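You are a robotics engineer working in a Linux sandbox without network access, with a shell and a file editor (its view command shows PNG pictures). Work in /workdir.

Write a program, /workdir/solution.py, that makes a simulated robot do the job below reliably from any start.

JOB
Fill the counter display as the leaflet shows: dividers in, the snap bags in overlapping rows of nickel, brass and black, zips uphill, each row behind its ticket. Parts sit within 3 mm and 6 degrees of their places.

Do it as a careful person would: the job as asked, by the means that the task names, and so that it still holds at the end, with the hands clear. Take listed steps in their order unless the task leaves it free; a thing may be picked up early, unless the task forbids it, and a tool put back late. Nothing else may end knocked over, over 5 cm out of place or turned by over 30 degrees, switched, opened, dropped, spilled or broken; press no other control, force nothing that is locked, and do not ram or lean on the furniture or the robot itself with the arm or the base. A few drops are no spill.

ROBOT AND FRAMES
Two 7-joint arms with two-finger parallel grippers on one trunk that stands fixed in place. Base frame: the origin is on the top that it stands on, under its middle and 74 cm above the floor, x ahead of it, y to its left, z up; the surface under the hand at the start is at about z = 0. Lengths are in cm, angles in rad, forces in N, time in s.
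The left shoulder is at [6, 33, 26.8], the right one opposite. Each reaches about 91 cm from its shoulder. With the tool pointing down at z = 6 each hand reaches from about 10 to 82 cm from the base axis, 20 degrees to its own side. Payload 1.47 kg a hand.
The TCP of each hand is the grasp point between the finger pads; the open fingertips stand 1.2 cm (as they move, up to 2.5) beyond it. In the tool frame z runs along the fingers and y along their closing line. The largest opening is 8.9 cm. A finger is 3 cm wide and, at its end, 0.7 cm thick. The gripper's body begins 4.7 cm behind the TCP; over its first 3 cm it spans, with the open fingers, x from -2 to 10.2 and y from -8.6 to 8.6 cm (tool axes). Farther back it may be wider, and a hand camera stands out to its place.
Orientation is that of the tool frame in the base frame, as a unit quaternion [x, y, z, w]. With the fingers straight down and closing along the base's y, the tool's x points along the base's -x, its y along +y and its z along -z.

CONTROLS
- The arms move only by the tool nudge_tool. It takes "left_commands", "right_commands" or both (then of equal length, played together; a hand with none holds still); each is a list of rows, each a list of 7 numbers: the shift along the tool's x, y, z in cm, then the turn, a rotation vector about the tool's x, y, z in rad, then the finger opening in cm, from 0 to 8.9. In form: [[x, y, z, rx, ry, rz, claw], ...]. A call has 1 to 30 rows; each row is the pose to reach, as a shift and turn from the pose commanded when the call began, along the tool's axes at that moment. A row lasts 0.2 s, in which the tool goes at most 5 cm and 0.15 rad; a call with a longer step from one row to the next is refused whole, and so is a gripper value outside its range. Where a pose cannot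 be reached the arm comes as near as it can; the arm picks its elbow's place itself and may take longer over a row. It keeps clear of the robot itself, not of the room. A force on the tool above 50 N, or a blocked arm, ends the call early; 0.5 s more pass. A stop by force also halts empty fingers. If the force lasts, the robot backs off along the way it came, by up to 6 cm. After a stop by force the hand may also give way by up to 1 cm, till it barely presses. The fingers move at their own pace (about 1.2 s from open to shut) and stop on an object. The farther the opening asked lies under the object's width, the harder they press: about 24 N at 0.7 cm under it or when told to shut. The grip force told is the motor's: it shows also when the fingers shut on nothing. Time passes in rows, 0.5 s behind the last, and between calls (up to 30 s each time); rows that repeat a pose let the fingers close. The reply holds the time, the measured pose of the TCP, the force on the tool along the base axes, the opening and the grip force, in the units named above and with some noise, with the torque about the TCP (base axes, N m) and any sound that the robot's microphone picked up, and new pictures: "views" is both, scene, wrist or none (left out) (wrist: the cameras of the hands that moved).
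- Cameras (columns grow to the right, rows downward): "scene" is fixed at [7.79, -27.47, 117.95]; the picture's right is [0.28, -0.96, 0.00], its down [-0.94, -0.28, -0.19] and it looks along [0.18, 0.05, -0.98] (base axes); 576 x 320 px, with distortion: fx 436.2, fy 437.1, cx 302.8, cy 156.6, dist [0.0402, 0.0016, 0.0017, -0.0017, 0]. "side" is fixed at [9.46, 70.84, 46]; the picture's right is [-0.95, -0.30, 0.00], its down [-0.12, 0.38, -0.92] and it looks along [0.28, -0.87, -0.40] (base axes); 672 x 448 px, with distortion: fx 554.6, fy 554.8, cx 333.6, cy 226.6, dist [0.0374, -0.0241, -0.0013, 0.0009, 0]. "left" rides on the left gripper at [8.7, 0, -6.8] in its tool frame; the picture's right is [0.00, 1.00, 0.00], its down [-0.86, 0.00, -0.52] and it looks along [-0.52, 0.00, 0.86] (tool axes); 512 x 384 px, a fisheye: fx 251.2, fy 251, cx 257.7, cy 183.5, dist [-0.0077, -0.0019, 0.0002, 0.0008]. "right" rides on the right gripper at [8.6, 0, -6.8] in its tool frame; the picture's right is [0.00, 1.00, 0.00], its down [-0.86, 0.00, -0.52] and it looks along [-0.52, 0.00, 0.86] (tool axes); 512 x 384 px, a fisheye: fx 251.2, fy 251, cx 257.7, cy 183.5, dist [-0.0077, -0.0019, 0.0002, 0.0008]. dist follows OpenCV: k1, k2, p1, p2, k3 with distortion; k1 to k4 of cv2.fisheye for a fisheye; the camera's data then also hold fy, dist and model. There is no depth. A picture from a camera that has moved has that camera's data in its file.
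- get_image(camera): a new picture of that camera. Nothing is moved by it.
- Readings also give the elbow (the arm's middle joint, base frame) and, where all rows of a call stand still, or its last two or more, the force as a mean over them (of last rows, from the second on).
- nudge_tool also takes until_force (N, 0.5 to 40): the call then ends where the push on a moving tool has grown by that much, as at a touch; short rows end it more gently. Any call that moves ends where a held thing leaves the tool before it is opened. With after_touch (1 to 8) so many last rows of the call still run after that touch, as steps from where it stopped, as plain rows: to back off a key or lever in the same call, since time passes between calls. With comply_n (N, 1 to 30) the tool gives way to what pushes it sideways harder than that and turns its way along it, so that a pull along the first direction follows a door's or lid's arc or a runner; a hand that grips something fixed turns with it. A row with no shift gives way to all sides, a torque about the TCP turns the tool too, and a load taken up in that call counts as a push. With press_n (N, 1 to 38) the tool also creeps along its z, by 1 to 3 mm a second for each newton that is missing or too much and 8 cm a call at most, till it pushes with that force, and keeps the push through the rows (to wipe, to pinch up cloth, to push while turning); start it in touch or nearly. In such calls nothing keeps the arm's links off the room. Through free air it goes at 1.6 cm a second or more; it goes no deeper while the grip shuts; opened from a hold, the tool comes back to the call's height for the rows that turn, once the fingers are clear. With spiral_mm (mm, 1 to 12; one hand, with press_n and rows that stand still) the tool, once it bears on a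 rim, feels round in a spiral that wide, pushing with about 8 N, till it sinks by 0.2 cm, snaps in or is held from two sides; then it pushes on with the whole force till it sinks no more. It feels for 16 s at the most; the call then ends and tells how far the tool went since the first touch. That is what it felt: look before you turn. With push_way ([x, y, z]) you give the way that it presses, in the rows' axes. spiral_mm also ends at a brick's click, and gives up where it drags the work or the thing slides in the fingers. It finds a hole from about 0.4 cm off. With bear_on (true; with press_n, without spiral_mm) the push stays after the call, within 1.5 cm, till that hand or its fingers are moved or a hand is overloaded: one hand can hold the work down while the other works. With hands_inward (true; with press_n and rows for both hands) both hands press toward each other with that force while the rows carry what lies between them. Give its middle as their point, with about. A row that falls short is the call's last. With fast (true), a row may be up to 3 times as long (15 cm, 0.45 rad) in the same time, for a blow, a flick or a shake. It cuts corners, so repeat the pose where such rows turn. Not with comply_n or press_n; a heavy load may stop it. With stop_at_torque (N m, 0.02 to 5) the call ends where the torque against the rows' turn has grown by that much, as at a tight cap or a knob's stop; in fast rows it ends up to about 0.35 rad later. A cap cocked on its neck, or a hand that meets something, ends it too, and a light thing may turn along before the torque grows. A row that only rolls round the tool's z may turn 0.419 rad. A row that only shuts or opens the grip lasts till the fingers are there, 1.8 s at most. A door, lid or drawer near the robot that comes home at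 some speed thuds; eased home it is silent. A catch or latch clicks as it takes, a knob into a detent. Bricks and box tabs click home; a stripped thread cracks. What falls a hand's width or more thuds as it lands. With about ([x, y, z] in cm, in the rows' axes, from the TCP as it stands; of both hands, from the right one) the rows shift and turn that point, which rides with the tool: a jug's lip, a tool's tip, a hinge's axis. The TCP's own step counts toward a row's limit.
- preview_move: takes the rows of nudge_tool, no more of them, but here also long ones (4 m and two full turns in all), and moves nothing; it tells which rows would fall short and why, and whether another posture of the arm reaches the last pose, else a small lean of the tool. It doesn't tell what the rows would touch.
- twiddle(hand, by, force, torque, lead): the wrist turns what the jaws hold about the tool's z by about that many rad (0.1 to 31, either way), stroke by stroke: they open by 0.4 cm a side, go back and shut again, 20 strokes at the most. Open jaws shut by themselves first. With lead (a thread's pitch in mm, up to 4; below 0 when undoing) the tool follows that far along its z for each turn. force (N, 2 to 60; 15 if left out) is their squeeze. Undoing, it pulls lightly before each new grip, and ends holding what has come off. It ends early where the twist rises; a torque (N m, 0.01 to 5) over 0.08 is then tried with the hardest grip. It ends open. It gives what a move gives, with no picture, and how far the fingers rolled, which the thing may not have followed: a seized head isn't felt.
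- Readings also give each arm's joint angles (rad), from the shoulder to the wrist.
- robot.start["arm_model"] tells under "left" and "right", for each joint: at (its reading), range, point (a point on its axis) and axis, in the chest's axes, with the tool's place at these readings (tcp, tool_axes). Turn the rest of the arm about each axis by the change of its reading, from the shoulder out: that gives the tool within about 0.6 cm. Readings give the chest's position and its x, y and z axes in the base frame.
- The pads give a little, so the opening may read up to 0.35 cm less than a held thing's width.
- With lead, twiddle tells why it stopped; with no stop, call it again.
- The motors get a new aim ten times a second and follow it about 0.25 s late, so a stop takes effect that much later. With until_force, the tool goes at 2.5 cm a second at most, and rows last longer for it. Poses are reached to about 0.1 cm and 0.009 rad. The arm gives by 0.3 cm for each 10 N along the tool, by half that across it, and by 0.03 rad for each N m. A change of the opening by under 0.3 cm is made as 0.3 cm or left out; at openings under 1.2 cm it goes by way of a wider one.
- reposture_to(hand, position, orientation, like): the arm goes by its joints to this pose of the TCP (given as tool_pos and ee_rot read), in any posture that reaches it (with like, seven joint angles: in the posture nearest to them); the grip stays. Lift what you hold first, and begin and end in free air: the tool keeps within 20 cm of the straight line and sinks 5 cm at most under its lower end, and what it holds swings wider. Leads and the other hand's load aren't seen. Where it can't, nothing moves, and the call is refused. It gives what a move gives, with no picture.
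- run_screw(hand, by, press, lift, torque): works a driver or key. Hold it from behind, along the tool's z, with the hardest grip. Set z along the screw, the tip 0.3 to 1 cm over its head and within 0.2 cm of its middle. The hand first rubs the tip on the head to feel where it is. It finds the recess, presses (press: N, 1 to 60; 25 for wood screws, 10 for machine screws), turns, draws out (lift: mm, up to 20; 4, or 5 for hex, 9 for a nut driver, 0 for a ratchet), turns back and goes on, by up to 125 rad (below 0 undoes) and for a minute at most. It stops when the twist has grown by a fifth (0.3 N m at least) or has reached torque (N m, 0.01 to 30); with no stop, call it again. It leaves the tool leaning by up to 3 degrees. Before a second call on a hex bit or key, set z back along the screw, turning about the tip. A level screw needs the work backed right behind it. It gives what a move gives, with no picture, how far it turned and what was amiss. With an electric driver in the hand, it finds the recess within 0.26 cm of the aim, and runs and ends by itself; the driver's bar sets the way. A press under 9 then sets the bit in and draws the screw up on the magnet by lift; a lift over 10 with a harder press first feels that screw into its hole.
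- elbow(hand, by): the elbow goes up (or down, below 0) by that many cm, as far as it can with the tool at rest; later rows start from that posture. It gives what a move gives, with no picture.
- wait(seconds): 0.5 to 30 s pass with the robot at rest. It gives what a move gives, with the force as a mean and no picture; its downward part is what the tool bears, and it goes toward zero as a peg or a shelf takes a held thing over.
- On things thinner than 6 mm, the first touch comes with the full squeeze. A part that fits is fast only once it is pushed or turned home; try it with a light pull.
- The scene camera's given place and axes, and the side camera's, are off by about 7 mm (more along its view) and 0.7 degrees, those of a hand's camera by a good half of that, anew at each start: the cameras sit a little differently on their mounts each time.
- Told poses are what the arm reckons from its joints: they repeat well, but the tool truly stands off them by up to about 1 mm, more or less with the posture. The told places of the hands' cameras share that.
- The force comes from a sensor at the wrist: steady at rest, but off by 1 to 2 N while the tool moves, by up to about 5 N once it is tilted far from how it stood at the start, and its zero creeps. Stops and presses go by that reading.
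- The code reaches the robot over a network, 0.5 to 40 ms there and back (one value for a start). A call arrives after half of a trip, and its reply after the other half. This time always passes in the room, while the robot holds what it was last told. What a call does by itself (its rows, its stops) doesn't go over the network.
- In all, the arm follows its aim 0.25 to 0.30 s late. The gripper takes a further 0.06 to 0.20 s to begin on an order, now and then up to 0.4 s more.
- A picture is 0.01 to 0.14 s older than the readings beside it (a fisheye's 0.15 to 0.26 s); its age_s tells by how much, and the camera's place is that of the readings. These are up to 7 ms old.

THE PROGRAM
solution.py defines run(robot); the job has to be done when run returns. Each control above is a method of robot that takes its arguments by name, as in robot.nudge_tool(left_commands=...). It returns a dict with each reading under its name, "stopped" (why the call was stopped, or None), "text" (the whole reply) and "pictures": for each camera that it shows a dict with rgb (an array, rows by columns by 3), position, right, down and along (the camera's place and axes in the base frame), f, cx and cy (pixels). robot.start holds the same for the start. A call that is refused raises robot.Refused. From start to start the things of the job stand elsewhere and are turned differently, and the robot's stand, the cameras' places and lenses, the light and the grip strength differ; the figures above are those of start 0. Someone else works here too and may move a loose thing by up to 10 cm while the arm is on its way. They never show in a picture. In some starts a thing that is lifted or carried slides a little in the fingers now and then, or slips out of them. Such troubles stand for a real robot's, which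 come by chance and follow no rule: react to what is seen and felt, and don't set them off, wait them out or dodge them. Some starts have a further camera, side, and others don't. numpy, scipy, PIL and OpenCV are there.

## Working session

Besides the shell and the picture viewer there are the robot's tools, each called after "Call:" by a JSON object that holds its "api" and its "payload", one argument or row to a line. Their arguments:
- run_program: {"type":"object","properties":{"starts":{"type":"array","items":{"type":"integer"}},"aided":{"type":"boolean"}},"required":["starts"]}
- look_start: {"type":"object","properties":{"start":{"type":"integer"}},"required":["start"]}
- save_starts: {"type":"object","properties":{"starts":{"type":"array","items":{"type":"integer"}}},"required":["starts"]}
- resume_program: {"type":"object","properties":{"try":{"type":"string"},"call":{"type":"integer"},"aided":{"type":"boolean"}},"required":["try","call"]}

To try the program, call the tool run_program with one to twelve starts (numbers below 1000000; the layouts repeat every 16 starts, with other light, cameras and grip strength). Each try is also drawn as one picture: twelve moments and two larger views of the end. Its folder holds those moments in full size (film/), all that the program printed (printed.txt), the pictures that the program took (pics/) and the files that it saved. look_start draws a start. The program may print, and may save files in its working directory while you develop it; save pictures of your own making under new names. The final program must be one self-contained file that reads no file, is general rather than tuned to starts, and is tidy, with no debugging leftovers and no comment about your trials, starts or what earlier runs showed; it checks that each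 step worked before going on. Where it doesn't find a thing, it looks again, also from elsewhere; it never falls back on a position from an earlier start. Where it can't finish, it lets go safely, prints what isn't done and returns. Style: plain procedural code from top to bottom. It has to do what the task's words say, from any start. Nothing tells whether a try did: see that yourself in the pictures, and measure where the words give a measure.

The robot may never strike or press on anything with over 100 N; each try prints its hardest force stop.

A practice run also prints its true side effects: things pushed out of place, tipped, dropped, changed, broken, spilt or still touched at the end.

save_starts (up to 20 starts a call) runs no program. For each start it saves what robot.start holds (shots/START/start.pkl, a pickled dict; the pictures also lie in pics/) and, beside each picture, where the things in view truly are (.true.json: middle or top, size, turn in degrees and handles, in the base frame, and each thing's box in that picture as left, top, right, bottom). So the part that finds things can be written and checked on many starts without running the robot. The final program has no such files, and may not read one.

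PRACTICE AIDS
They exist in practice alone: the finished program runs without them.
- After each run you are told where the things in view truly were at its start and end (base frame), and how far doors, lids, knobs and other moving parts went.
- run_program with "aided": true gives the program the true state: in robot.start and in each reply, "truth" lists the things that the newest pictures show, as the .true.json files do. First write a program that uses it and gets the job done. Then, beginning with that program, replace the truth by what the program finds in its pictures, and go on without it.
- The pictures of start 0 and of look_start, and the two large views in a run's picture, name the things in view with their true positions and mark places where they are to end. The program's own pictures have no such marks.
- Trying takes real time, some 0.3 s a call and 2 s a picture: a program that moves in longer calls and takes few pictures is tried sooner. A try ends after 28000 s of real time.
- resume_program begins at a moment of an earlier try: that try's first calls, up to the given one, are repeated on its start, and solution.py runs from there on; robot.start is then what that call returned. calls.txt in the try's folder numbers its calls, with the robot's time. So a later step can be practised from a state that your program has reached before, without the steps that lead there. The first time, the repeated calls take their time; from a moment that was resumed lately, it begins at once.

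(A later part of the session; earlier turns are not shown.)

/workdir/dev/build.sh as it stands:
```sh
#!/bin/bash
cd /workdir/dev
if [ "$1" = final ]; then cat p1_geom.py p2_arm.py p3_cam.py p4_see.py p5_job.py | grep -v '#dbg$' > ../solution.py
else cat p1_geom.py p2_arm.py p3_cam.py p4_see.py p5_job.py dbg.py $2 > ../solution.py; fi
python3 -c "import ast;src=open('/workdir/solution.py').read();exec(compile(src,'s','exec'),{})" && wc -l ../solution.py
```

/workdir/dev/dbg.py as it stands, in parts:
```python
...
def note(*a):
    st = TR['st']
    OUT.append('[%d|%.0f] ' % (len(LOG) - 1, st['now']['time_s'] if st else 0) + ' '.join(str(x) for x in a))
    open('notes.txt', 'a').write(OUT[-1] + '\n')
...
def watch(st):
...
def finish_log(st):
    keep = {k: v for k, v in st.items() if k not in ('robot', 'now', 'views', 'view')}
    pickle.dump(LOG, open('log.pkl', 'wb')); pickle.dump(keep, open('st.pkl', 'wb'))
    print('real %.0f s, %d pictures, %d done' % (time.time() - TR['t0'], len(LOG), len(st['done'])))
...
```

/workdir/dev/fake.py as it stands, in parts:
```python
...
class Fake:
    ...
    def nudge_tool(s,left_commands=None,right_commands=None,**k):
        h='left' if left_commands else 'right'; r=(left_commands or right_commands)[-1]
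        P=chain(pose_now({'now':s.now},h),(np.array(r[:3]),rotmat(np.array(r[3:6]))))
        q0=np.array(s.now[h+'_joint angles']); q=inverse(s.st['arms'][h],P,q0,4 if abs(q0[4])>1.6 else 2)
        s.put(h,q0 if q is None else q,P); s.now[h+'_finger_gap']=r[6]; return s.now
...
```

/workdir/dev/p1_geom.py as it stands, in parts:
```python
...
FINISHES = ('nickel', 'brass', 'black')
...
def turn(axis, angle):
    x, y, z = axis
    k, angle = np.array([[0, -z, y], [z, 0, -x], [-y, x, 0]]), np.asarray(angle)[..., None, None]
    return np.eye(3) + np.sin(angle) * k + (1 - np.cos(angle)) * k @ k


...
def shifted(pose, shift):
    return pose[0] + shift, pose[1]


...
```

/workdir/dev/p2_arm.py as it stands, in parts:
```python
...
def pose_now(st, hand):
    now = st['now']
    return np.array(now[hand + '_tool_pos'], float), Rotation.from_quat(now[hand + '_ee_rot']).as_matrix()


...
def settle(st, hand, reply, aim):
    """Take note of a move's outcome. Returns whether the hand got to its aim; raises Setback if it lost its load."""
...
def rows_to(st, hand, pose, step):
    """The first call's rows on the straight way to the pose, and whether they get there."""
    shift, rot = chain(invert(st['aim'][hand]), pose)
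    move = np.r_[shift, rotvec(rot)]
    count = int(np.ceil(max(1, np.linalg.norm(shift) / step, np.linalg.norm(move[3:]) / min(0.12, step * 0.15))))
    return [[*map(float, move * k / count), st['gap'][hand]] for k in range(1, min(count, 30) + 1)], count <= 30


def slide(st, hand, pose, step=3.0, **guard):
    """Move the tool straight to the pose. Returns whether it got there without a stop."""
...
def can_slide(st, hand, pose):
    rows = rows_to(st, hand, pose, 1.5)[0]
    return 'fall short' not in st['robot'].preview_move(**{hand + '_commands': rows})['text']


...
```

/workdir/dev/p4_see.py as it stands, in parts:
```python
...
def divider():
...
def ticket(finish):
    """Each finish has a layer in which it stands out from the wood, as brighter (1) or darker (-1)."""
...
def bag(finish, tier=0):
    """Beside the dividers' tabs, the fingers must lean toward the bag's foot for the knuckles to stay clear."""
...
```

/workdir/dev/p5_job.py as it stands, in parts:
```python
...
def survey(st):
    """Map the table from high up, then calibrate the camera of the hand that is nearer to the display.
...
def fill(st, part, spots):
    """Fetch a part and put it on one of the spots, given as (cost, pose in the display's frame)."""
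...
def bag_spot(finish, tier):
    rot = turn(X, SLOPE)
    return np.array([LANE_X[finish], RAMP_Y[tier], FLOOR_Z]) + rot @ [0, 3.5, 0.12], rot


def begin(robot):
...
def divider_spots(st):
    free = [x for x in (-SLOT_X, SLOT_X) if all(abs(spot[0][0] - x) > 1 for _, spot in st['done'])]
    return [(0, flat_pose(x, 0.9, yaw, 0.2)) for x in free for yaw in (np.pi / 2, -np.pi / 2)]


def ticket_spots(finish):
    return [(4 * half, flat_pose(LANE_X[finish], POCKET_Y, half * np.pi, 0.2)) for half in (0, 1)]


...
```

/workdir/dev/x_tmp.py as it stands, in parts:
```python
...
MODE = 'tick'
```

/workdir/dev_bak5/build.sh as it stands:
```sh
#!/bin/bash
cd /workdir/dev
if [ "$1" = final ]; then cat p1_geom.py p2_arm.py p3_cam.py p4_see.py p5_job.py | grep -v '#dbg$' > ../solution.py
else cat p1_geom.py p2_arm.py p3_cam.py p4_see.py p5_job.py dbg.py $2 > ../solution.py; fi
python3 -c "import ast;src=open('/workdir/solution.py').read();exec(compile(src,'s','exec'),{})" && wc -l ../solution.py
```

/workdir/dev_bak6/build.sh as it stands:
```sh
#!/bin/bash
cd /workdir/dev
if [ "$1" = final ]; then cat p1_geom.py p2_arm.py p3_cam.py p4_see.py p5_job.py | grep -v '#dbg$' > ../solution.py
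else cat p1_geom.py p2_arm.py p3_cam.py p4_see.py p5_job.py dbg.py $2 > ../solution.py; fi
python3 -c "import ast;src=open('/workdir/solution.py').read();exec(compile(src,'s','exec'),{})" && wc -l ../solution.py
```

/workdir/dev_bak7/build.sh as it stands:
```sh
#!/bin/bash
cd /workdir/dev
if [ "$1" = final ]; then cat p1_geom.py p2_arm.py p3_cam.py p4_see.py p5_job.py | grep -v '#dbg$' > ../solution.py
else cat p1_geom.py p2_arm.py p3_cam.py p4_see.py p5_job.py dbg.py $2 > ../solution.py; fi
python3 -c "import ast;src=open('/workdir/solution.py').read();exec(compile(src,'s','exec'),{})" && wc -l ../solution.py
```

```bash
cd /workdir; cut -c1-200 runs/032_start65/notes.txt | grep -v "plate?"
```

```text
[3|85]   fallen [ 43.19 -49.28   0.50] up [-0.99  0.06 -0.10] normal [-0.10  0.01  1.00] [([42.4, -49.3, 0.4], 177.0, 96), ([49.5, -50.8, 2.7], -3.0, 0)]
[3|85]   goals ['[-4.95  4.95] 0.36', '[-4.62  1.91] 0.38', '[-3.54  3.54] 0.41']
[3|100]   lower short 0.61 [0.2, 0.0, 0.9]
[3|101]   lower short 0.61 [-0.3, 0.2, 1.0]
[3|101]   drag [-4.95  4.95  0.00] [0.03 0.02 0.01] [-0.3, 0.2, 1.0]
[3|107]   dragged [-4.82  4.92 -0.37] [1.7, -0.8, 4.6]
[7|121]   fallen [ 38.85 -44.97   0.22] up [-1.00  0.05  0.01] normal [0.01 0.00 1.00] [([38.0, -44.9, 0.2], -3.0, 90), ([49.5, -50.8, 2.7], -3.0, 0)]
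[7|121]   route 2 [-1.35 -0.10  0.00  1.85 -0.00  1.38 -1.49]
[7|130]   route 2 [ 1.02  0.48  0.00  1.54  0.11  1.11 -1.43]
[11|147] calibrated left 4 [ 0.26 -0.44 -0.13 -0.00 -0.00 -0.00] [ 35.76 -19.66   0.00] 19.451396099322398
[11|147]   route 2 [-1.35 -0.10  0.00  1.85  0.00  1.38  1.79]
[11|156]   route 2 [-0.19 -0.21  0.00  2.69 -0.01  0.67 -1.70]
[11|165]   lower short 0.29 [-0.2, -0.1, 1.0]
[11|167]   pinched 0.29470268685434053 2.79 12.0 [-0.6, 0.0, 3.0]
[11|170]   route 2 [ 0.59 -0.16  0.00  2.55  1.25  0.67 -0.41]
[11|176]   route 2 [ 0.39 -0.68  0.00  2.76  0.93  0.95 -0.13]
[11|185]   hand-over True True 0.33 [0.7, 2.2, 0.0] [([32.2, 0.8, 16.5], -90.0, 45), ([49.5, -50.8, 2.7], -3.0, 0)]
[11|189]   route 2 [-1.35 -0.10  0.00  1.85 -0.00  1.38  0.29]
[12|198]   held 1.00 20 [-0.00 -0.01  0.01] [ 0.00 -0.05  0.02] 0.29 TRUE [0.26 0.01 0.04] tilt 0
[12|198]   end []
[12|198]   display 0.25 [ 28.09 -20.97   0.03] 19.96
[13|201]   held 1.00 20 [-0.00 -0.00  0.00] [ 0.00 -0.03  0.02] 0.29 TRUE [0.20 0.02 0.07] tilt 0
[13|201]   end []
[13|201]   display 1.00 [ 28.17 -20.95   0.03] 19.88
[14|203]   held 1.00 20 [ 0.00  0.01 -0.00] [-0.00 -0.00 -0.05] 0.29 TRUE [0.23 0.02 0.06] tilt 0
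[14|203]   end []
[14|203]   display 0.99 [ 28.16 -20.95   0.05] 19.91
[14|208]   lower short 1.83 [-0.1, -0.1, 0.0]
[14|209]   lower short 1.79 [-0.4, -0.3, 0.0]
[14|209]   insert failed (0, 0)
[15|213]   held 1.00 20 [-0.00  0.01  0.00] [-0.00 -0.02 -0.03] 0.29 TRUE [0.25 0.06 0.01] tilt 1
[15|213]   end []
[15|213]   display 0.97 [ 28.14 -20.97   0.05] 19.9
[15|218]   lower short 1.88 [0.0, -0.2, 0.8]
[15|219]   lower short 1.87 [-0.4, -0.3, 1.8]
[15|219]   insert failed (0.15, 0)
[16|223]   held 1.00 20 [-0.00  0.00  0.00] [ 0.00 -0.04  0.01] 0.29 TRUE [0.29 0.03 0.05] tilt 0
[16|223]   end []
[16|223]   display 0.99 [ 28.16 -20.94   0.05] 19.96
[16|229]   lower short 0.11 [0.6, -1.2, 0.9]
[16|236]   lower short 0.75 [-0.2, 0.1, 1.4]
[16|237]   lower short 0.75 [-0.4, 0.1, 1.7]
[16|237]   stands high by -0.05
[17|240]   display 0.92 [ 28.15 -20.96   0.04] 19.99
[17|240]   seated TRUE [-4.15  0.87  2.90] yaw -180 tilt 0
[17|240] RECOVERED
```

```bash
cd /workdir/dev; cat > x_rec.py <<'E'
# dev harness: drop parts on purpose (in motion), let the program recover
_lift = lift
DROP = {'on': False}
def lift(st, hand):
    if not DROP['on']: return _lift(st, hand)
    DROP['on'] = False
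    rng = DROP['rng']; shut = st['gap'][hand]; robot = st['robot']
    _lift(st, hand); here = st['aim'][hand]
    way = (st['display'][0] - here[0]) * [1, 1, 0]
    far = rng.choice(FAR)
    if far:
        goal = shifted(here, way * far + [rng.normal() * 2, rng.normal() * 2, 2])
        if can_slide(st, hand, goal): slide(st, hand, goal)
        here = st['aim'][hand]
    way = turn(Z, rng.normal() * 0.5) @ way / np.linalg.norm(way)
    step, k = rng.uniform(1.0, 3.0), rng.integers(1, 4); n = k + 3
    if far: step /= 3
    goal = here[0] + way * step * n + Z * rng.uniform(0, 1), turn(Z, rng.uniform(-0.09, 0.09) * n * min(1, step / 1.5)) @ here[1]
    rows, _ = rows_to(st, hand, goal, step * 1.01)
    for r in rows[min(k, len(rows) - 1):]: r[6] = shut + 1.5
    note('DROP', st['load']['name'], far, step, k, len(rows))
    st['now'] = robot.nudge_tool(**{hand + '_commands': rows}); st['aim'][hand] = pose_now(st, hand)
    st['now'] = robot.nudge_tool(**{hand + '_commands': [[0, 0, 0, 0, 0, 0, shut + 1.5]]})
    settle(st, hand, robot.nudge_tool(**{hand + '_commands': [[0, 0, 0, 0, 0, 0, shut]]}), pose_now(st, hand))
def go(st, part, spots, drop=True):
    DROP['on'] = drop
    try:
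        fill(st, part, spots); note('RECOVERED', part['name'], part['failures']) if drop else 0
    except Setback as reason: note('GAVE UP', reason)
def run(robot):
    st = begin(robot); watch(st)
    DROP['rng'] = rng = np.random.default_rng(int(abs(robot.start['pictures']['scene']['position'][0] * 1000 + robot.start['left_tool_pos'][1] * 77)))
    try:
        survey(st)
        if MODE == 'plates':
            go(st, divider(), divider_spots(st))
            for finish in rng.permutation(FINISHES)[:2]: go(st, ticket(str(finish)), ticket_spots(str(finish)))
        else:
            for _ in range(2): go(st, divider(), divider_spots(st), False)
            chosen = rng.permutation(9)[:3]
            for k, (tier, finish) in enumerate((t, f) for t in (2, 1, 0) for f in FINISHES):
                if k <= chosen.max(): go(st, bag(finish, tier), [(0, bag_spot(finish, tier))], k in chosen)
    except Setback as reason: note('GAVE UP', reason)
    finally:
        finish_log(st)
MOST_FAILURES = 8
E
(cat x_rec.py; echo "MODE, FAR = 'plates', [0, 0, 0, 0.3, 0.6]") > x_tmp.py; ./build.sh dev x_tmp.py
```

```text
1882 ../solution.py
```

Call:
{"api": "run_program", "payload": {
  "starts": [112,113,114,116,117,118,119,120,121,122,124,126],
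  "aided": true
}}

```text
start 112: the program ran to its end; ended at 924 s after 587 calls; force stops 0; side effects: none; picture: runs/034_start112/film.png
truly, at the start (base frame, cm): counter display middle [28.5, -19.9, 2.3], turned -80.0 degrees; nickel snap bag middle [22.3, 0.0, 0.9], turned -80.0 degrees; nickel snap bag middle [38.5, 9.4, 0.9], turned -94.0 degrees; nickel snap bag middle [15.8, -56.4, 0.9], turned -79.0 degrees; brass snap bag middle [24.5, 18.8, 0.9], turned -117.0 degrees; brass snap bag middle [37.9, 0.6, 0.9], turned -91.0 degrees; brass snap bag middle [25.9, -40.8, 0.9], turned 90.0 degrees; black snap bag middle [20.9, 9.1, 0.9], turned -74.0 degrees; black snap bag middle [44.1, 18.7, 0.9], turned -73.0 degrees; black snap bag middle [19.7, -47.9, 0.9], turned -93.0 degrees; row divider middle [49.6, -46.9, 2.7], turned -22.0 degrees; row divider middle [53.0, -48.3, 2.7], turned -22.0 degrees; nickel ticket middle [35.4, -55.9, 2.2], turned -98.0 degrees; brass ticket middle [37.6, -40.5, 2.2], turned -98.0 degrees; black ticket middle [36.5, -48.2, 2.2], turned -98.0 degrees; counter display leaflet middle [58.6, -11.0, 13.3], turned -98.0 degrees
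truly, at the end (base frame, cm): counter display middle [28.5, -20.0, 2.3], turned -80.0 degrees; nickel snap bag middle [22.3, 0.0, 0.9], turned -80.0 degrees; nickel snap bag middle [38.5, 9.4, 0.9], turned -94.0 degrees; nickel snap bag middle [15.8, -56.4, 0.9], turned -79.0 degrees; brass snap bag middle [24.5, 18.8, 0.9], turned -117.0 degrees; brass snap bag middle [37.9, 0.6, 0.9], turned -91.0 degrees; brass snap bag middle [23.2, -38.8, 0.9], turned 117.0 degrees; black snap bag middle [20.9, 9.1, 0.9], turned -74.0 degrees; black snap bag middle [44.1, 18.7, 0.9], turned -73.0 degrees; black snap bag middle [19.7, -47.9, 0.9], turned -93.0 degrees; row divider middle [49.7, -47.1, 2.7], turned -23.0 degrees; row divider middle [28.7, -15.7, 2.9], turned 100.0 degrees; nickel ticket middle [16.7, -13.8, 2.4], turned -80.0 degrees; brass ticket middle [44.7, -40.3, 0.1], turned -146.0 degrees; black ticket middle [37.5, -47.9, 2.2], turned -102.0 degrees; cloth fence middle [14.5, 83.0, 0.5], turned -90.0 degrees
real 1552 s, 131 pictures, 2 done

start 113: the program ran to its end; ended at 755 s after 466 calls; force stops 0; side effects: none; picture: runs/034_start113/film.png
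truly, at the start (base frame, cm): counter display middle [35.8, -19.7, 2.3], turned 19.0 degrees; nickel snap bag middle [19.0, 0.8, 0.9], turned -96.0 degrees; nickel snap bag middle [37.6, 8.6, 0.9], turned -88.0 degrees; nickel snap bag middle [18.9, -56.4, 0.9], turned -98.0 degrees; brass snap bag middle [16.8, 17.5, 0.9], turned -92.0 degrees; brass snap bag middle [40.4, 0.0, 0.9], turned -85.0 degrees; brass snap bag middle [22.0, -40.8, 0.9], turned -88.0 degrees; black snap bag middle [21.9, 10.2, 0.9], turned -87.0 degrees; black snap bag middle [36.7, 17.9, 0.9], turned -17.0 degrees; black snap bag middle [21.9, -47.7, 0.9], turned -91.0 degrees; row divider middle [45.9, -50.6, 2.7], turned -3.0 degrees; row divider middle [49.5, -50.8, 2.7], turned -3.0 degrees; nickel ticket middle [34.8, -56.0, 2.2], turned -84.0 degrees; brass ticket middle [33.0, -40.5, 2.2], turned -84.0 degrees; black ticket middle [33.9, -48.3, 2.2], turned -84.0 degrees; counter display leaflet middle [66.0, -19.9, 13.3], turned -86.0 degrees
truly, at the end (base frame, cm): counter display middle [35.8, -19.7, 2.3], turned 19.0 degrees; nickel snap bag middle [19.0, 0.8, 0.9], turned -96.0 degrees; nickel snap bag middle [37.6, 8.6, 0.9], turned -88.0 degrees; nickel snap bag middle [18.9, -56.4, 0.9], turned -98.0 degrees; brass snap bag middle [16.8, 17.5, 0.9], turned -92.0 degrees; brass snap bag middle [40.4, 0.0, 0.9], turned -85.0 degrees; brass snap bag middle [22.0, -40.8, 0.9], turned -88.0 degrees; black snap bag middle [21.9, 10.2, 0.9], turned -87.0 degrees; black snap bag middle [36.7, 17.9, 0.9], turned -17.0 degrees; black snap bag middle [21.9, -47.7, 0.9], turned -91.0 degrees; row divider middle [31.7, -20.2, 2.9], turned -161.0 degrees; row divider middle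 [50.2, -51.1, 2.7], turned -6.0 degrees; nickel ticket middle [36.5, -53.2, 2.2], turned -88.0 degrees; brass ticket middle [42.0, -42.8, 0.1], turned 144.0 degrees; black ticket middle [54.7, -30.6, 0.1], turned 93.0 degrees; counter display leaflet middle [66.0, -19.9, 13.3], turned -86.0 degrees
real 1277 s, 89 pictures, 1 done

start 114: the program ran to its end; ended at 854 s after 522 calls; force stops 0; side effects: none; picture: runs/034_start114/film.png
truly, at the start (base frame, cm): counter display middle [35.9, -18.2, 2.3], turned -172.0 degrees; nickel snap bag middle [14.7, -9.3, 0.9], turned -113.0 degrees; nickel snap bag middle [47.1, 6.9, 0.9], turned -98.0 degrees; nickel snap bag middle [19.9, -57.7, 0.9], turned -78.0 degrees; brass snap bag middle [17.5, 16.5, 0.9], turned -103.0 degrees; brass snap bag middle [34.3, -0.7, 0.9], turned -91.0 degrees; brass snap bag middle [21.2, -36.8, 0.9], turned -84.0 degrees; black snap bag middle [18.6, 4.6, 0.9], turned -75.0 degrees; black snap bag middle [37.9, 16.5, 0.9], turned -123.0 degrees; black snap bag middle [22.2, -46.1, 0.9], turned -125.0 degrees; row divider middle [46.1, -48.2, 2.7], turned 31.0 degrees; row divider middle [49.2, -46.4, 2.7], turned 31.0 degrees; nickel ticket middle [33.9, -53.0, 2.2], turned -86.0 degrees; brass ticket middle [33.0, -37.4, 2.2], turned -86.0 degrees; black ticket middle [33.4, -45.2, 2.2], turned -86.0 degrees; counter display leaflet middle [64.1, -12.3, 13.3], turned -88.0 degrees
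truly, at the end (base frame, cm): counter display middle [35.9, -18.2, 2.3], turned -172.0 degrees; nickel snap bag middle [14.7, -9.3, 0.9], turned -113.0 degrees; nickel snap bag middle [47.1, 6.9, 0.9], turned -98.0 degrees; nickel snap bag middle [19.9, -57.7, 0.9], turned -78.0 degrees; brass snap bag middle [17.5, 16.5, 0.9], turned -103.0 degrees; brass snap bag middle [34.3, -0.7, 0.9], turned -91.0 degrees; brass snap bag middle [21.2, -36.8, 0.9], turned -84.0 degrees; black snap bag middle [18.6, 4.6, 0.9], turned -75.0 degrees; black snap bag middle [37.9, 16.5, 0.9], turned -123.0 degrees; black snap bag middle [22.0, -46.4, 0.9], turned -138.0 degrees; row divider middle [54.4, -35.3, 2.1], turned 2.0 degrees; row divider middle [56.0, -43.5, 2.7], turned 2.0 degrees; nickel ticket middle [28.6, -51.0, 0.1], turned -83.0 degrees; brass ticket middle [33.0, -36.7, 2.2], turned -86.0 degrees; black ticket middle [26.3, -9.0, 2.4], turned -172.0 degrees; ticket rest middle [33.5, -44.5, 0.8], turned -86.0 degrees
real 1379 s, 106 pictures, 1 done

start 116: the program ran to its end; ended at 88 s after 58 calls; force stops 0; side effects: none; picture: runs/034_start116/film.png
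truly, at the start (base frame, cm): counter display middle [27.5, -19.5, 2.3], turned 180.0 degrees; nickel snap bag middle [20.0, -1.9, 0.9], turned -87.0 degrees; nickel snap bag middle [37.9, 9.6, 0.9], turned -96.0 degrees; nickel snap bag middle [20.9, -57.5, 0.9], turned -82.0 degrees; brass snap bag middle [20.7, 20.1, 0.9], turned -74.0 degrees; brass snap bag middle [37.8, -2.3, 0.9], turned -75.0 degrees; brass snap bag middle [21.0, -37.5, 0.9], turned -63.0 degrees; black snap bag middle [13.1, 6.0, 0.9], turned -97.0 degrees; black snap bag middle [44.6, 19.2, 0.9], turned -77.0 degrees; black snap bag middle [17.5, -46.4, 0.9], turned -91.0 degrees; row divider middle [41.0, -46.3, 2.7], turned 11.0 degrees; row divider middle [44.6, -45.7, 2.7], turned 11.0 degrees; nickel ticket middle [32.6, -54.9, 2.2], turned -91.0 degrees; brass ticket middle [32.8, -39.3, 2.2], turned -91.0 degrees; black ticket middle [32.7, -47.1, 2.2], turned -91.0 degrees; counter display leaflet middle [61.8, -17.5, 13.3], turned -85.0 degrees
truly, at the end (base frame, cm): counter display middle [27.5, -19.5, 2.3], turned 180.0 degrees; nickel snap bag middle [20.0, -1.9, 0.9], turned -87.0 degrees; nickel snap bag middle [37.9, 9.6, 0.9], turned -96.0 degrees; nickel snap bag middle [20.9, -57.5, 0.9], turned -82.0 degrees; brass snap bag middle [20.7, 20.1, 0.9], turned -74.0 degrees; brass snap bag middle [37.8, -2.3, 0.9], turned -75.0 degrees; brass snap bag middle [21.0, -37.5, 0.9], turned -63.0 degrees; black snap bag middle [13.1, 6.0, 0.9], turned -97.0 degrees; black snap bag middle [44.6, 19.2, 0.9], turned -77.0 degrees; black snap bag middle [17.5, -46.4, 0.9], turned -91.0 degrees; row divider middle [41.0, -46.3, 2.7], turned 11.0 degrees; row divider middle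 [44.6, -45.7, 2.7], turned 11.0 degrees; nickel ticket middle [32.6, -54.9, 2.2], turned -91.0 degrees; brass ticket middle [32.8, -39.3, 2.2], turned -91.0 degrees; black ticket middle [32.7, -47.1, 2.2], turned -91.0 degrees; cloth fence middle [14.5, 83.0, 0.5], turned -90.0 degrees
real 169 s, 13 pictures, 0 done

start 117: the program ran to its end; ended at 564 s after 361 calls; force stops 0; side effects: none; picture: runs/034_start117/film.png
truly, at the start (base frame, cm): counter display middle [33.0, -19.9, 2.3], turned -89.0 degrees; nickel snap bag middle [16.9, -6.1, 0.9], turned 177.0 degrees; nickel snap bag middle [37.6, 9.1, 0.9], turned -104.0 degrees; nickel snap bag middle [17.0, -60.4, 0.9], turned 118.0 degrees; brass snap bag middle [10.6, 12.6, 0.9], turned -116.0 degrees; brass snap bag middle [36.9, -2.5, 0.9], turned -81.0 degrees; brass snap bag middle [20.4, -40.4, 0.9], turned -96.0 degrees; black snap bag middle [25.3, 11.5, 0.9], turned -88.0 degrees; black snap bag middle [24.8, 19.2, 0.9], turned -88.0 degrees; black snap bag middle [18.1, -50.8, 0.9], turned -73.0 degrees; row divider middle [40.1, -45.4, 2.7], turned 2.0 degrees; row divider middle [43.7, -45.3, 2.7], turned 2.0 degrees; nickel ticket middle [32.5, -57.6, 2.2], turned -93.0 degrees; brass ticket middle [33.2, -42.1, 2.2], turned -93.0 degrees; black ticket middle [32.8, -49.8, 2.2], turned -93.0 degrees; white snap cap middle [27.8, -72.6, 0.9], turned -90.0 degrees
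truly, at the end (base frame, cm): counter display middle [33.0, -19.9, 2.3], turned -89.0 degrees; nickel snap bag middle [16.9, -6.1, 0.9], turned 177.0 degrees; nickel snap bag middle [37.6, 9.1, 0.9], turned -104.0 degrees; nickel snap bag middle [9.3, -60.3, 0.9], turned 119.0 degrees; brass snap bag middle [10.6, 12.6, 0.9], turned -116.0 degrees; brass snap bag middle [36.9, -2.5, 0.9], turned -81.0 degrees; brass snap bag middle [20.4, -40.4, 0.9], turned -96.0 degrees; black snap bag middle [25.3, 11.5, 0.9], turned -88.0 degrees; black snap bag middle [24.8, 19.2, 0.9], turned -88.0 degrees; black snap bag middle [17.0, -51.8, 0.9], turned -72.0 degrees; row divider middle [40.1, -45.4, 2.7], turned 2.0 degrees; row divider middle [33.9, -15.8, 2.9], turned 91.0 degrees; nickel ticket middle [32.6, -57.6, 2.2], turned -94.0 degrees; brass ticket middle [22.5, -20.1, 2.4], turned 91.0 degrees; black ticket middle [22.4, -55.4, 0.1], turned -83.0 degrees; ticket rest middle [33.2, -49.9, 0.8], turned -94.0 degrees
real 967 s, 69 pictures, 2 done

start 118: the program ran to its end; ended at 570 s after 384 calls; force stops 0; side effects: none; picture: runs/034_start118/film.png
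truly, at the start (base frame, cm): counter display middle [32.9, -18.0, 2.3], turned -89.0 degrees; nickel snap bag middle [12.1, -11.5, 0.9], turned -72.0 degrees; nickel snap bag middle [48.7, 1.6, 0.9], turned -103.0 degrees; nickel snap bag middle [16.7, -58.6, 0.9], turned -109.0 degrees; brass snap bag middle [12.7, 14.5, 0.9], turned 160.0 degrees; brass snap bag middle [36.4, 4.3, 0.9], turned -95.0 degrees; brass snap bag middle [17.5, -37.6, 0.9], turned 161.0 degrees; black snap bag middle [13.3, 3.2, 0.9], turned -85.0 degrees; black snap bag middle [28.0, 19.9, 0.9], turned -95.0 degrees; black snap bag middle [17.0, -48.2, 0.9], turned -105.0 degrees; row divider middle [42.6, -48.2, 2.7], turned -12.0 degrees; row divider middle [46.1, -48.9, 2.7], turned -12.0 degrees; nickel ticket middle [32.4, -56.8, 2.2], turned -90.0 degrees; brass ticket middle [32.5, -41.2, 2.2], turned -90.0 degrees; black ticket middle [32.4, -49.0, 2.2], turned -90.0 degrees; counter display leaflet middle [63.5, -25.5, 13.3], turned -91.0 degrees
truly, at the end (base frame, cm): counter display middle [32.9, -18.0, 2.3], turned -89.0 degrees; nickel snap bag middle [12.1, -11.5, 0.9], turned -72.0 degrees; nickel snap bag middle [48.7, 1.6, 0.9], turned -103.0 degrees; nickel snap bag middle [16.7, -58.6, 0.9], turned -109.0 degrees; brass snap bag middle [12.7, 14.5, 0.9], turned 160.0 degrees; brass snap bag middle [36.4, 4.3, 0.9], turned -95.0 degrees; brass snap bag middle [17.5, -37.6, 0.9], turned 161.0 degrees; black snap bag middle [13.3, 3.2, 0.9], turned -85.0 degrees; black snap bag middle [28.0, 19.9, 0.9], turned -95.0 degrees; black snap bag middle [17.0, -48.2, 0.9], turned -105.0 degrees; row divider middle [43.9, -48.4, 2.7], turned -10.0 degrees; row divider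 middle [33.8, -13.9, 2.9], turned 91.0 degrees; nickel ticket middle [32.4, -56.8, 2.2], turned -91.0 degrees; brass ticket middle [22.4, -18.2, 2.4], turned -89.0 degrees; black ticket middle [32.5, -49.0, 2.2], turned -91.0 degrees; divider rest middle [45.8, -48.8, 0.8], turned -100.0 degrees
real 1025 s, 81 pictures, 2 done

start 119: the program ran to its end; ended at 931 s after 622 calls; force stops 0; side effects: none; picture: runs/034_start119/film.png
truly, at the start (base frame, cm): counter display middle [31.5, -18.4, 2.3], turned -83.0 degrees; nickel snap bag middle [20.8, 0.6, 0.9], turned -92.0 degrees; nickel snap bag middle [38.6, 7.9, 0.9], turned -91.0 degrees; nickel snap bag middle [12.9, -48.0, 0.9], turned -82.0 degrees; brass snap bag middle [13.8, 17.1, 0.9], turned -112.0 degrees; brass snap bag middle [31.6, 0.6, 0.9], turned -97.0 degrees; brass snap bag middle [19.6, -39.0, 0.9], turned 96.0 degrees; black snap bag middle [19.6, 7.8, 0.9], turned -91.0 degrees; black snap bag middle [35.1, 15.1, 0.9], turned -92.0 degrees; black snap bag middle [23.8, -50.0, 0.9], turned -87.0 degrees; row divider middle [39.0, -48.0, 2.7], turned 0.0 degrees; row divider middle [42.6, -48.0, 2.7], turned 0.0 degrees; nickel ticket middle [33.5, -55.8, 2.2], turned -90.0 degrees; brass ticket middle [33.5, -40.2, 2.2], turned -90.0 degrees; black ticket middle [33.5, -48.0, 2.2], turned -90.0 degrees; counter display leaflet middle [57.1, -22.3, 13.3], turned -86.0 degrees
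truly, at the end (base frame, cm): counter display middle [31.5, -18.4, 2.3], turned -83.0 degrees; nickel snap bag middle [20.8, 0.6, 0.9], turned -92.0 degrees; nickel snap bag middle [38.6, 7.9, 0.9], turned -91.0 degrees; nickel snap bag middle [12.9, -48.0, 0.9], turned -82.0 degrees; brass snap bag middle [13.8, 17.1, 0.9], turned -112.0 degrees; brass snap bag middle [31.6, 0.6, 0.9], turned -97.0 degrees; brass snap bag middle [19.6, -39.0, 0.9], turned 96.0 degrees; black snap bag middle [19.6, 7.8, 0.9], turned -91.0 degrees; black snap bag middle [35.1, 15.1, 0.9], turned -92.0 degrees; black snap bag middle [23.8, -50.0, 0.9], turned -87.0 degrees; row divider middle [39.1, -48.0, 2.7], turned 0.0 degrees; row divider middle [32.0, -14.2, 2.9], turned -83.0 degrees; nickel ticket middle [35.5, -60.3, 2.2], turned -71.0 degrees; brass ticket middle [29.6, -39.0, 1.0], turned -127.0 degrees; black ticket middle [23.0, -24.0, 2.6], turned -83.0 degrees; cloth fence middle [14.5, 83.0, 0.5], turned -90.0 degrees
real 1530 s, 138 pictures, 1 done

start 120: the program ran to its end; ended at 654 s after 497 calls; force stops 0; side effects: none; picture: runs/034_start120/film.png
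truly, at the start (base frame, cm): counter display middle [36.7, -20.9, 2.3], turned -91.0 degrees; nickel snap bag middle [18.3, -1.3, 0.9], turned -85.0 degrees; nickel snap bag middle [40.8, 8.6, 0.9], turned -74.0 degrees; nickel snap bag middle [18.6, -57.1, 0.9], turned -85.0 degrees; brass snap bag middle [14.1, 18.1, 0.9], turned -65.0 degrees; brass snap bag middle [37.5, -2.7, 0.9], turned -85.0 degrees; brass snap bag middle [17.8, -30.7, 0.9], turned -91.0 degrees; black snap bag middle [25.5, 10.3, 0.9], turned -96.0 degrees; black snap bag middle [43.3, 19.3, 0.9], turned -114.0 degrees; black snap bag middle [24.4, -48.3, 0.9], turned -117.0 degrees; row divider middle [43.3, -49.6, 2.7], turned -23.0 degrees; row divider middle [46.7, -51.0, 2.7], turned -23.0 degrees; nickel ticket middle [33.5, -55.8, 2.2], turned -90.0 degrees; brass ticket middle [33.5, -40.2, 2.2], turned -90.0 degrees; black ticket middle [33.5, -48.0, 2.2], turned -90.0 degrees; counter display leaflet middle [66.8, -24.2, 13.3], turned -92.0 degrees
truly, at the end (base frame, cm): counter display middle [36.7, -20.9, 2.3], turned -91.0 degrees; nickel snap bag middle [18.3, -1.3, 0.9], turned -85.0 degrees; nickel snap bag middle [40.8, 8.6, 0.9], turned -74.0 degrees; nickel snap bag middle [18.6, -57.1, 0.9], turned -85.0 degrees; brass snap bag middle [14.1, 18.1, 0.9], turned -65.0 degrees; brass snap bag middle [37.5, -2.7, 0.9], turned -85.0 degrees; brass snap bag middle [17.8, -30.7, 0.9], turned -91.0 degrees; black snap bag middle [25.5, 10.3, 0.9], turned -96.0 degrees; black snap bag middle [43.3, 19.3, 0.9], turned -114.0 degrees; black snap bag middle [24.4, -48.3, 0.9], turned -117.0 degrees; row divider middle [43.3, -49.6, 2.7], turned -23.0 degrees; row divider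 middle [37.8, -16.7, 2.9], turned -91.0 degrees; nickel ticket middle [23.2, -39.2, 0.1], turned -101.0 degrees; brass ticket middle [32.7, -40.1, 2.2], turned -102.0 degrees; black ticket middle [36.2, -47.6, 0.3], turned -69.0 degrees; ticket rest middle [31.2, -47.7, 0.8], turned -102.0 degrees
real 1123 s, 87 pictures, 1 done

start 121: the program ran to its end; ended at 572 s after 388 calls; force stops 0; side effects: none; picture: runs/034_start121/film.png
truly, at the start (base frame, cm): counter display middle [33.8, -19.4, 2.3], turned -88.0 degrees; nickel snap bag middle [11.8, -4.8, 0.9], turned -49.0 degrees; nickel snap bag middle [49.4, 8.8, 0.9], turned -73.0 degrees; nickel snap bag middle [20.6, -57.8, 0.9], turned -113.0 degrees; brass snap bag middle [15.1, 17.6, 0.9], turned -49.0 degrees; brass snap bag middle [35.6, 4.7, 0.9], turned -67.0 degrees; brass snap bag middle [23.1, -39.5, 0.9], turned -99.0 degrees; black snap bag middle [19.9, 5.5, 0.9], turned -103.0 degrees; black snap bag middle [43.0, 18.4, 0.9], turned -89.0 degrees; black snap bag middle [17.5, -48.1, 0.9], turned -101.0 degrees; row divider middle [40.9, -45.8, 2.7], turned 4.0 degrees; row divider middle [44.5, -45.5, 2.7], turned 4.0 degrees; nickel ticket middle [34.0, -55.1, 2.2], turned -86.0 degrees; brass ticket middle [33.1, -39.6, 2.2], turned -86.0 degrees; black ticket middle [33.5, -47.3, 2.2], turned -86.0 degrees; counter display leaflet middle [60.5, -28.1, 13.3], turned -87.0 degrees
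truly, at the end (base frame, cm): counter display middle [33.9, -19.4, 2.3], turned -88.0 degrees; nickel snap bag middle [11.8, -4.8, 0.9], turned -49.0 degrees; nickel snap bag middle [49.4, 8.8, 0.9], turned -73.0 degrees; nickel snap bag middle [20.6, -57.8, 0.9], turned -113.0 degrees; brass snap bag middle [15.1, 17.6, 0.9], turned -49.0 degrees; brass snap bag middle [35.6, 4.7, 0.9], turned -67.0 degrees; brass snap bag middle [23.1, -39.5, 0.9], turned -99.0 degrees; black snap bag middle [19.9, 5.5, 0.9], turned -103.0 degrees; black snap bag middle [43.0, 18.4, 0.9], turned -89.0 degrees; black snap bag middle [17.5, -48.1, 0.9], turned -101.0 degrees; row divider middle [39.5, -46.0, 2.7], turned 5.0 degrees; row divider middle [34.7, -15.3, 2.9], turned 92.0 degrees; nickel ticket middle [33.6, -55.1, 2.2], turned -89.0 degrees; brass ticket middle [33.6, -39.5, 2.2], turned -89.0 degrees; black ticket middle [46.8, -40.6, 0.1], turned -88.0 degrees; divider rest middle [41.5, -45.8, 0.8], turned -85.0 degrees
real 1023 s, 84 pictures, 1 done

start 122: the program ran to its end; ended at 828 s after 528 calls; force stops 0; side effects: none; picture: runs/034_start122/film.png
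truly, at the start (base frame, cm): counter display middle [26.9, -20.4, 2.3], turned -96.0 degrees; nickel snap bag middle [22.5, -2.1, 0.9], turned 91.0 degrees; nickel snap bag middle [37.2, 8.6, 0.9], turned -94.0 degrees; nickel snap bag middle [21.1, -57.6, 0.9], turned -81.0 degrees; brass snap bag middle [22.9, 19.7, 0.9], turned -74.0 degrees; brass snap bag middle [33.7, -1.9, 0.9], turned -89.0 degrees; brass snap bag middle [19.4, -39.9, 0.9], turned -73.0 degrees; black snap bag middle [14.2, 7.4, 0.9], turned 121.0 degrees; black snap bag middle [48.8, 14.6, 0.9], turned -83.0 degrees; black snap bag middle [20.4, -50.1, 0.9], turned 89.0 degrees; row divider middle [41.3, -48.4, 2.7], turned -7.0 degrees; row divider middle [44.8, -48.8, 2.7], turned -7.0 degrees; nickel ticket middle [32.8, -55.4, 2.2], turned -94.0 degrees; brass ticket middle [33.9, -39.9, 2.2], turned -94.0 degrees; black ticket middle [33.4, -47.7, 2.2], turned -94.0 degrees; counter display leaflet middle [64.1, -21.8, 13.3], turned -94.0 degrees
truly, at the end (base frame, cm): counter display middle [26.9, -20.4, 2.3], turned -96.0 degrees; nickel snap bag middle [22.5, -2.1, 0.9], turned 91.0 degrees; nickel snap bag middle [37.2, 8.6, 0.9], turned -94.0 degrees; nickel snap bag middle [21.1, -57.6, 0.9], turned -81.0 degrees; brass snap bag middle [22.9, 19.7, 0.9], turned -74.0 degrees; brass snap bag middle [33.7, -1.9, 0.9], turned -89.0 degrees; brass snap bag middle [15.9, -41.1, 0.9], turned -66.0 degrees; black snap bag middle [14.2, 7.4, 0.9], turned 121.0 degrees; black snap bag middle [48.8, 14.6, 0.9], turned -83.0 degrees; black snap bag middle [20.4, -50.1, 0.9], turned 89.0 degrees; row divider middle [41.3, -48.4, 2.7], turned -7.0 degrees; row divider middle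 [33.6, -27.2, 3.2], turned -22.0 degrees; nickel ticket middle [28.8, -42.7, 0.1], turned -96.0 degrees; brass ticket middle [33.8, -39.9, 2.2], turned -95.0 degrees; black ticket middle [22.4, -38.4, 0.1], turned -50.0 degrees; ticket rest middle [33.2, -47.6, 0.8], turned -95.0 degrees
real 1335 s, 102 pictures, 0 done

start 124: the program ran to its end; ended at 657 s after 437 calls; force stops 0; side effects: none; picture: runs/034_start124/film.png
truly, at the start (base frame, cm): counter display middle [39.0, -17.7, 2.3], turned 87.0 degrees; nickel snap bag middle [14.9, -10.9, 0.9], turned -65.0 degrees; nickel snap bag middle [35.8, 7.8, 0.9], turned -96.0 degrees; nickel snap bag middle [16.4, -59.0, 0.9], turned -111.0 degrees; brass snap bag middle [22.8, 18.9, 0.9], turned -68.0 degrees; brass snap bag middle [31.9, -0.1, 0.9], turned -84.0 degrees; brass snap bag middle [19.0, -31.6, 0.9], turned 68.0 degrees; black snap bag middle [17.5, 4.2, 0.9], turned -73.0 degrees; black snap bag middle [41.5, 16.9, 0.9], turned -64.0 degrees; black snap bag middle [23.6, -44.9, 0.9], turned -97.0 degrees; row divider middle [41.6, -49.3, 2.7], turned -6.0 degrees; row divider middle [45.2, -49.7, 2.7], turned -6.0 degrees; nickel ticket middle [33.5, -55.8, 2.2], turned -90.0 degrees; brass ticket middle [33.5, -40.2, 2.2], turned -90.0 degrees; black ticket middle [33.5, -48.0, 2.2], turned -90.0 degrees; counter display leaflet middle [64.8, -20.3, 13.3], turned -83.0 degrees
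truly, at the end (base frame, cm): counter display middle [39.0, -17.7, 2.3], turned 87.0 degrees; nickel snap bag middle [14.9, -10.9, 0.9], turned -65.0 degrees; nickel snap bag middle [35.8, 7.8, 0.9], turned -96.0 degrees; nickel snap bag middle [16.4, -59.0, 0.9], turned -111.0 degrees; brass snap bag middle [22.8, 18.9, 0.9], turned -68.0 degrees; brass snap bag middle [31.9, -0.1, 0.9], turned -84.0 degrees; brass snap bag middle [19.0, -31.6, 0.9], turned 68.0 degrees; black snap bag middle [17.5, 4.2, 0.9], turned -73.0 degrees; black snap bag middle [41.5, 16.9, 0.9], turned -64.0 degrees; black snap bag middle [23.6, -44.9, 0.9], turned -97.0 degrees; row divider middle [41.6, -49.3, 2.7], turned -6.0 degrees; row divider middle [38.3, -13.5, 2.9], turned 87.0 degrees; nickel ticket middle [33.7, -55.8, 2.2], turned -89.0 degrees; brass ticket middle [39.8, -27.0, 3.0], turned -98.0 degrees; black ticket middle [38.8, -25.0, 2.0], turned 15.0 degrees; counter display leaflet middle [64.8, -20.3, 13.3], turned -83.0 degrees
real 1127 s, 83 pictures, 1 done

start 126: the program ran to its end; ended at 691 s after 419 calls; force stops 0; side effects: none; picture: runs/034_start126/film.png
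truly, at the start (base frame, cm): counter display middle [29.9, -20.6, 2.3], turned -86.0 degrees; nickel snap bag middle [25.5, -0.7, 0.9], turned -37.0 degrees; nickel snap bag middle [36.8, 7.9, 0.9], turned -82.0 degrees; nickel snap bag middle [24.1, -58.1, 0.9], turned -108.0 degrees; brass snap bag middle [12.2, 5.5, 0.9], turned -70.0 degrees; brass snap bag middle [36.9, -2.2, 0.9], turned -81.0 degrees; brass snap bag middle [24.4, -40.1, 0.9], turned -84.0 degrees; black snap bag middle [24.8, 11.8, 0.9], turned -90.0 degrees; black snap bag middle [45.0, 19.4, 0.9], turned -87.0 degrees; black snap bag middle [22.7, -49.0, 0.9], turned -99.0 degrees; row divider middle [41.4, -50.1, 2.7], turned -2.0 degrees; row divider middle [45.0, -50.2, 2.7], turned -2.0 degrees; nickel ticket middle [33.6, -55.6, 2.2], turned -95.0 degrees; brass ticket middle [34.9, -40.1, 2.2], turned -95.0 degrees; black ticket middle [34.3, -47.9, 2.2], turned -95.0 degrees; counter display leaflet middle [62.9, -18.2, 13.3], turned -80.0 degrees
truly, at the end (base frame, cm): counter display middle [29.9, -20.6, 2.3], turned -86.0 degrees; nickel snap bag middle [25.5, -0.7, 0.9], turned -37.0 degrees; nickel snap bag middle [36.8, 7.9, 0.9], turned -82.0 degrees; nickel snap bag middle [23.3, -57.7, 0.9], turned -102.0 degrees; brass snap bag middle [12.2, 5.5, 0.9], turned -70.0 degrees; brass snap bag middle [36.7, -2.3, 0.9], turned -82.0 degrees; brass snap bag middle [24.4, -40.1, 0.9], turned -84.0 degrees; black snap bag middle [24.8, 11.8, 0.9], turned -90.0 degrees; black snap bag middle [45.0, 19.4, 0.9], turned -87.0 degrees; black snap bag middle [22.7, -49.0, 0.9], turned -99.0 degrees; row divider middle [48.0, -59.4, 2.7], turned -3.0 degrees; row divider middle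 [50.1, -59.5, 2.7], turned -3.0 degrees; nickel ticket middle [18.8, -13.2, 2.4], turned -86.0 degrees; brass ticket middle [46.3, 5.7, 0.1], turned 153.0 degrees; black ticket middle [35.3, -48.3, 2.2], turned -125.0 degrees; counter display leaflet middle [62.9, -18.2, 13.3], turned -80.0 degrees
real 1168 s, 88 pictures, 1 done
```

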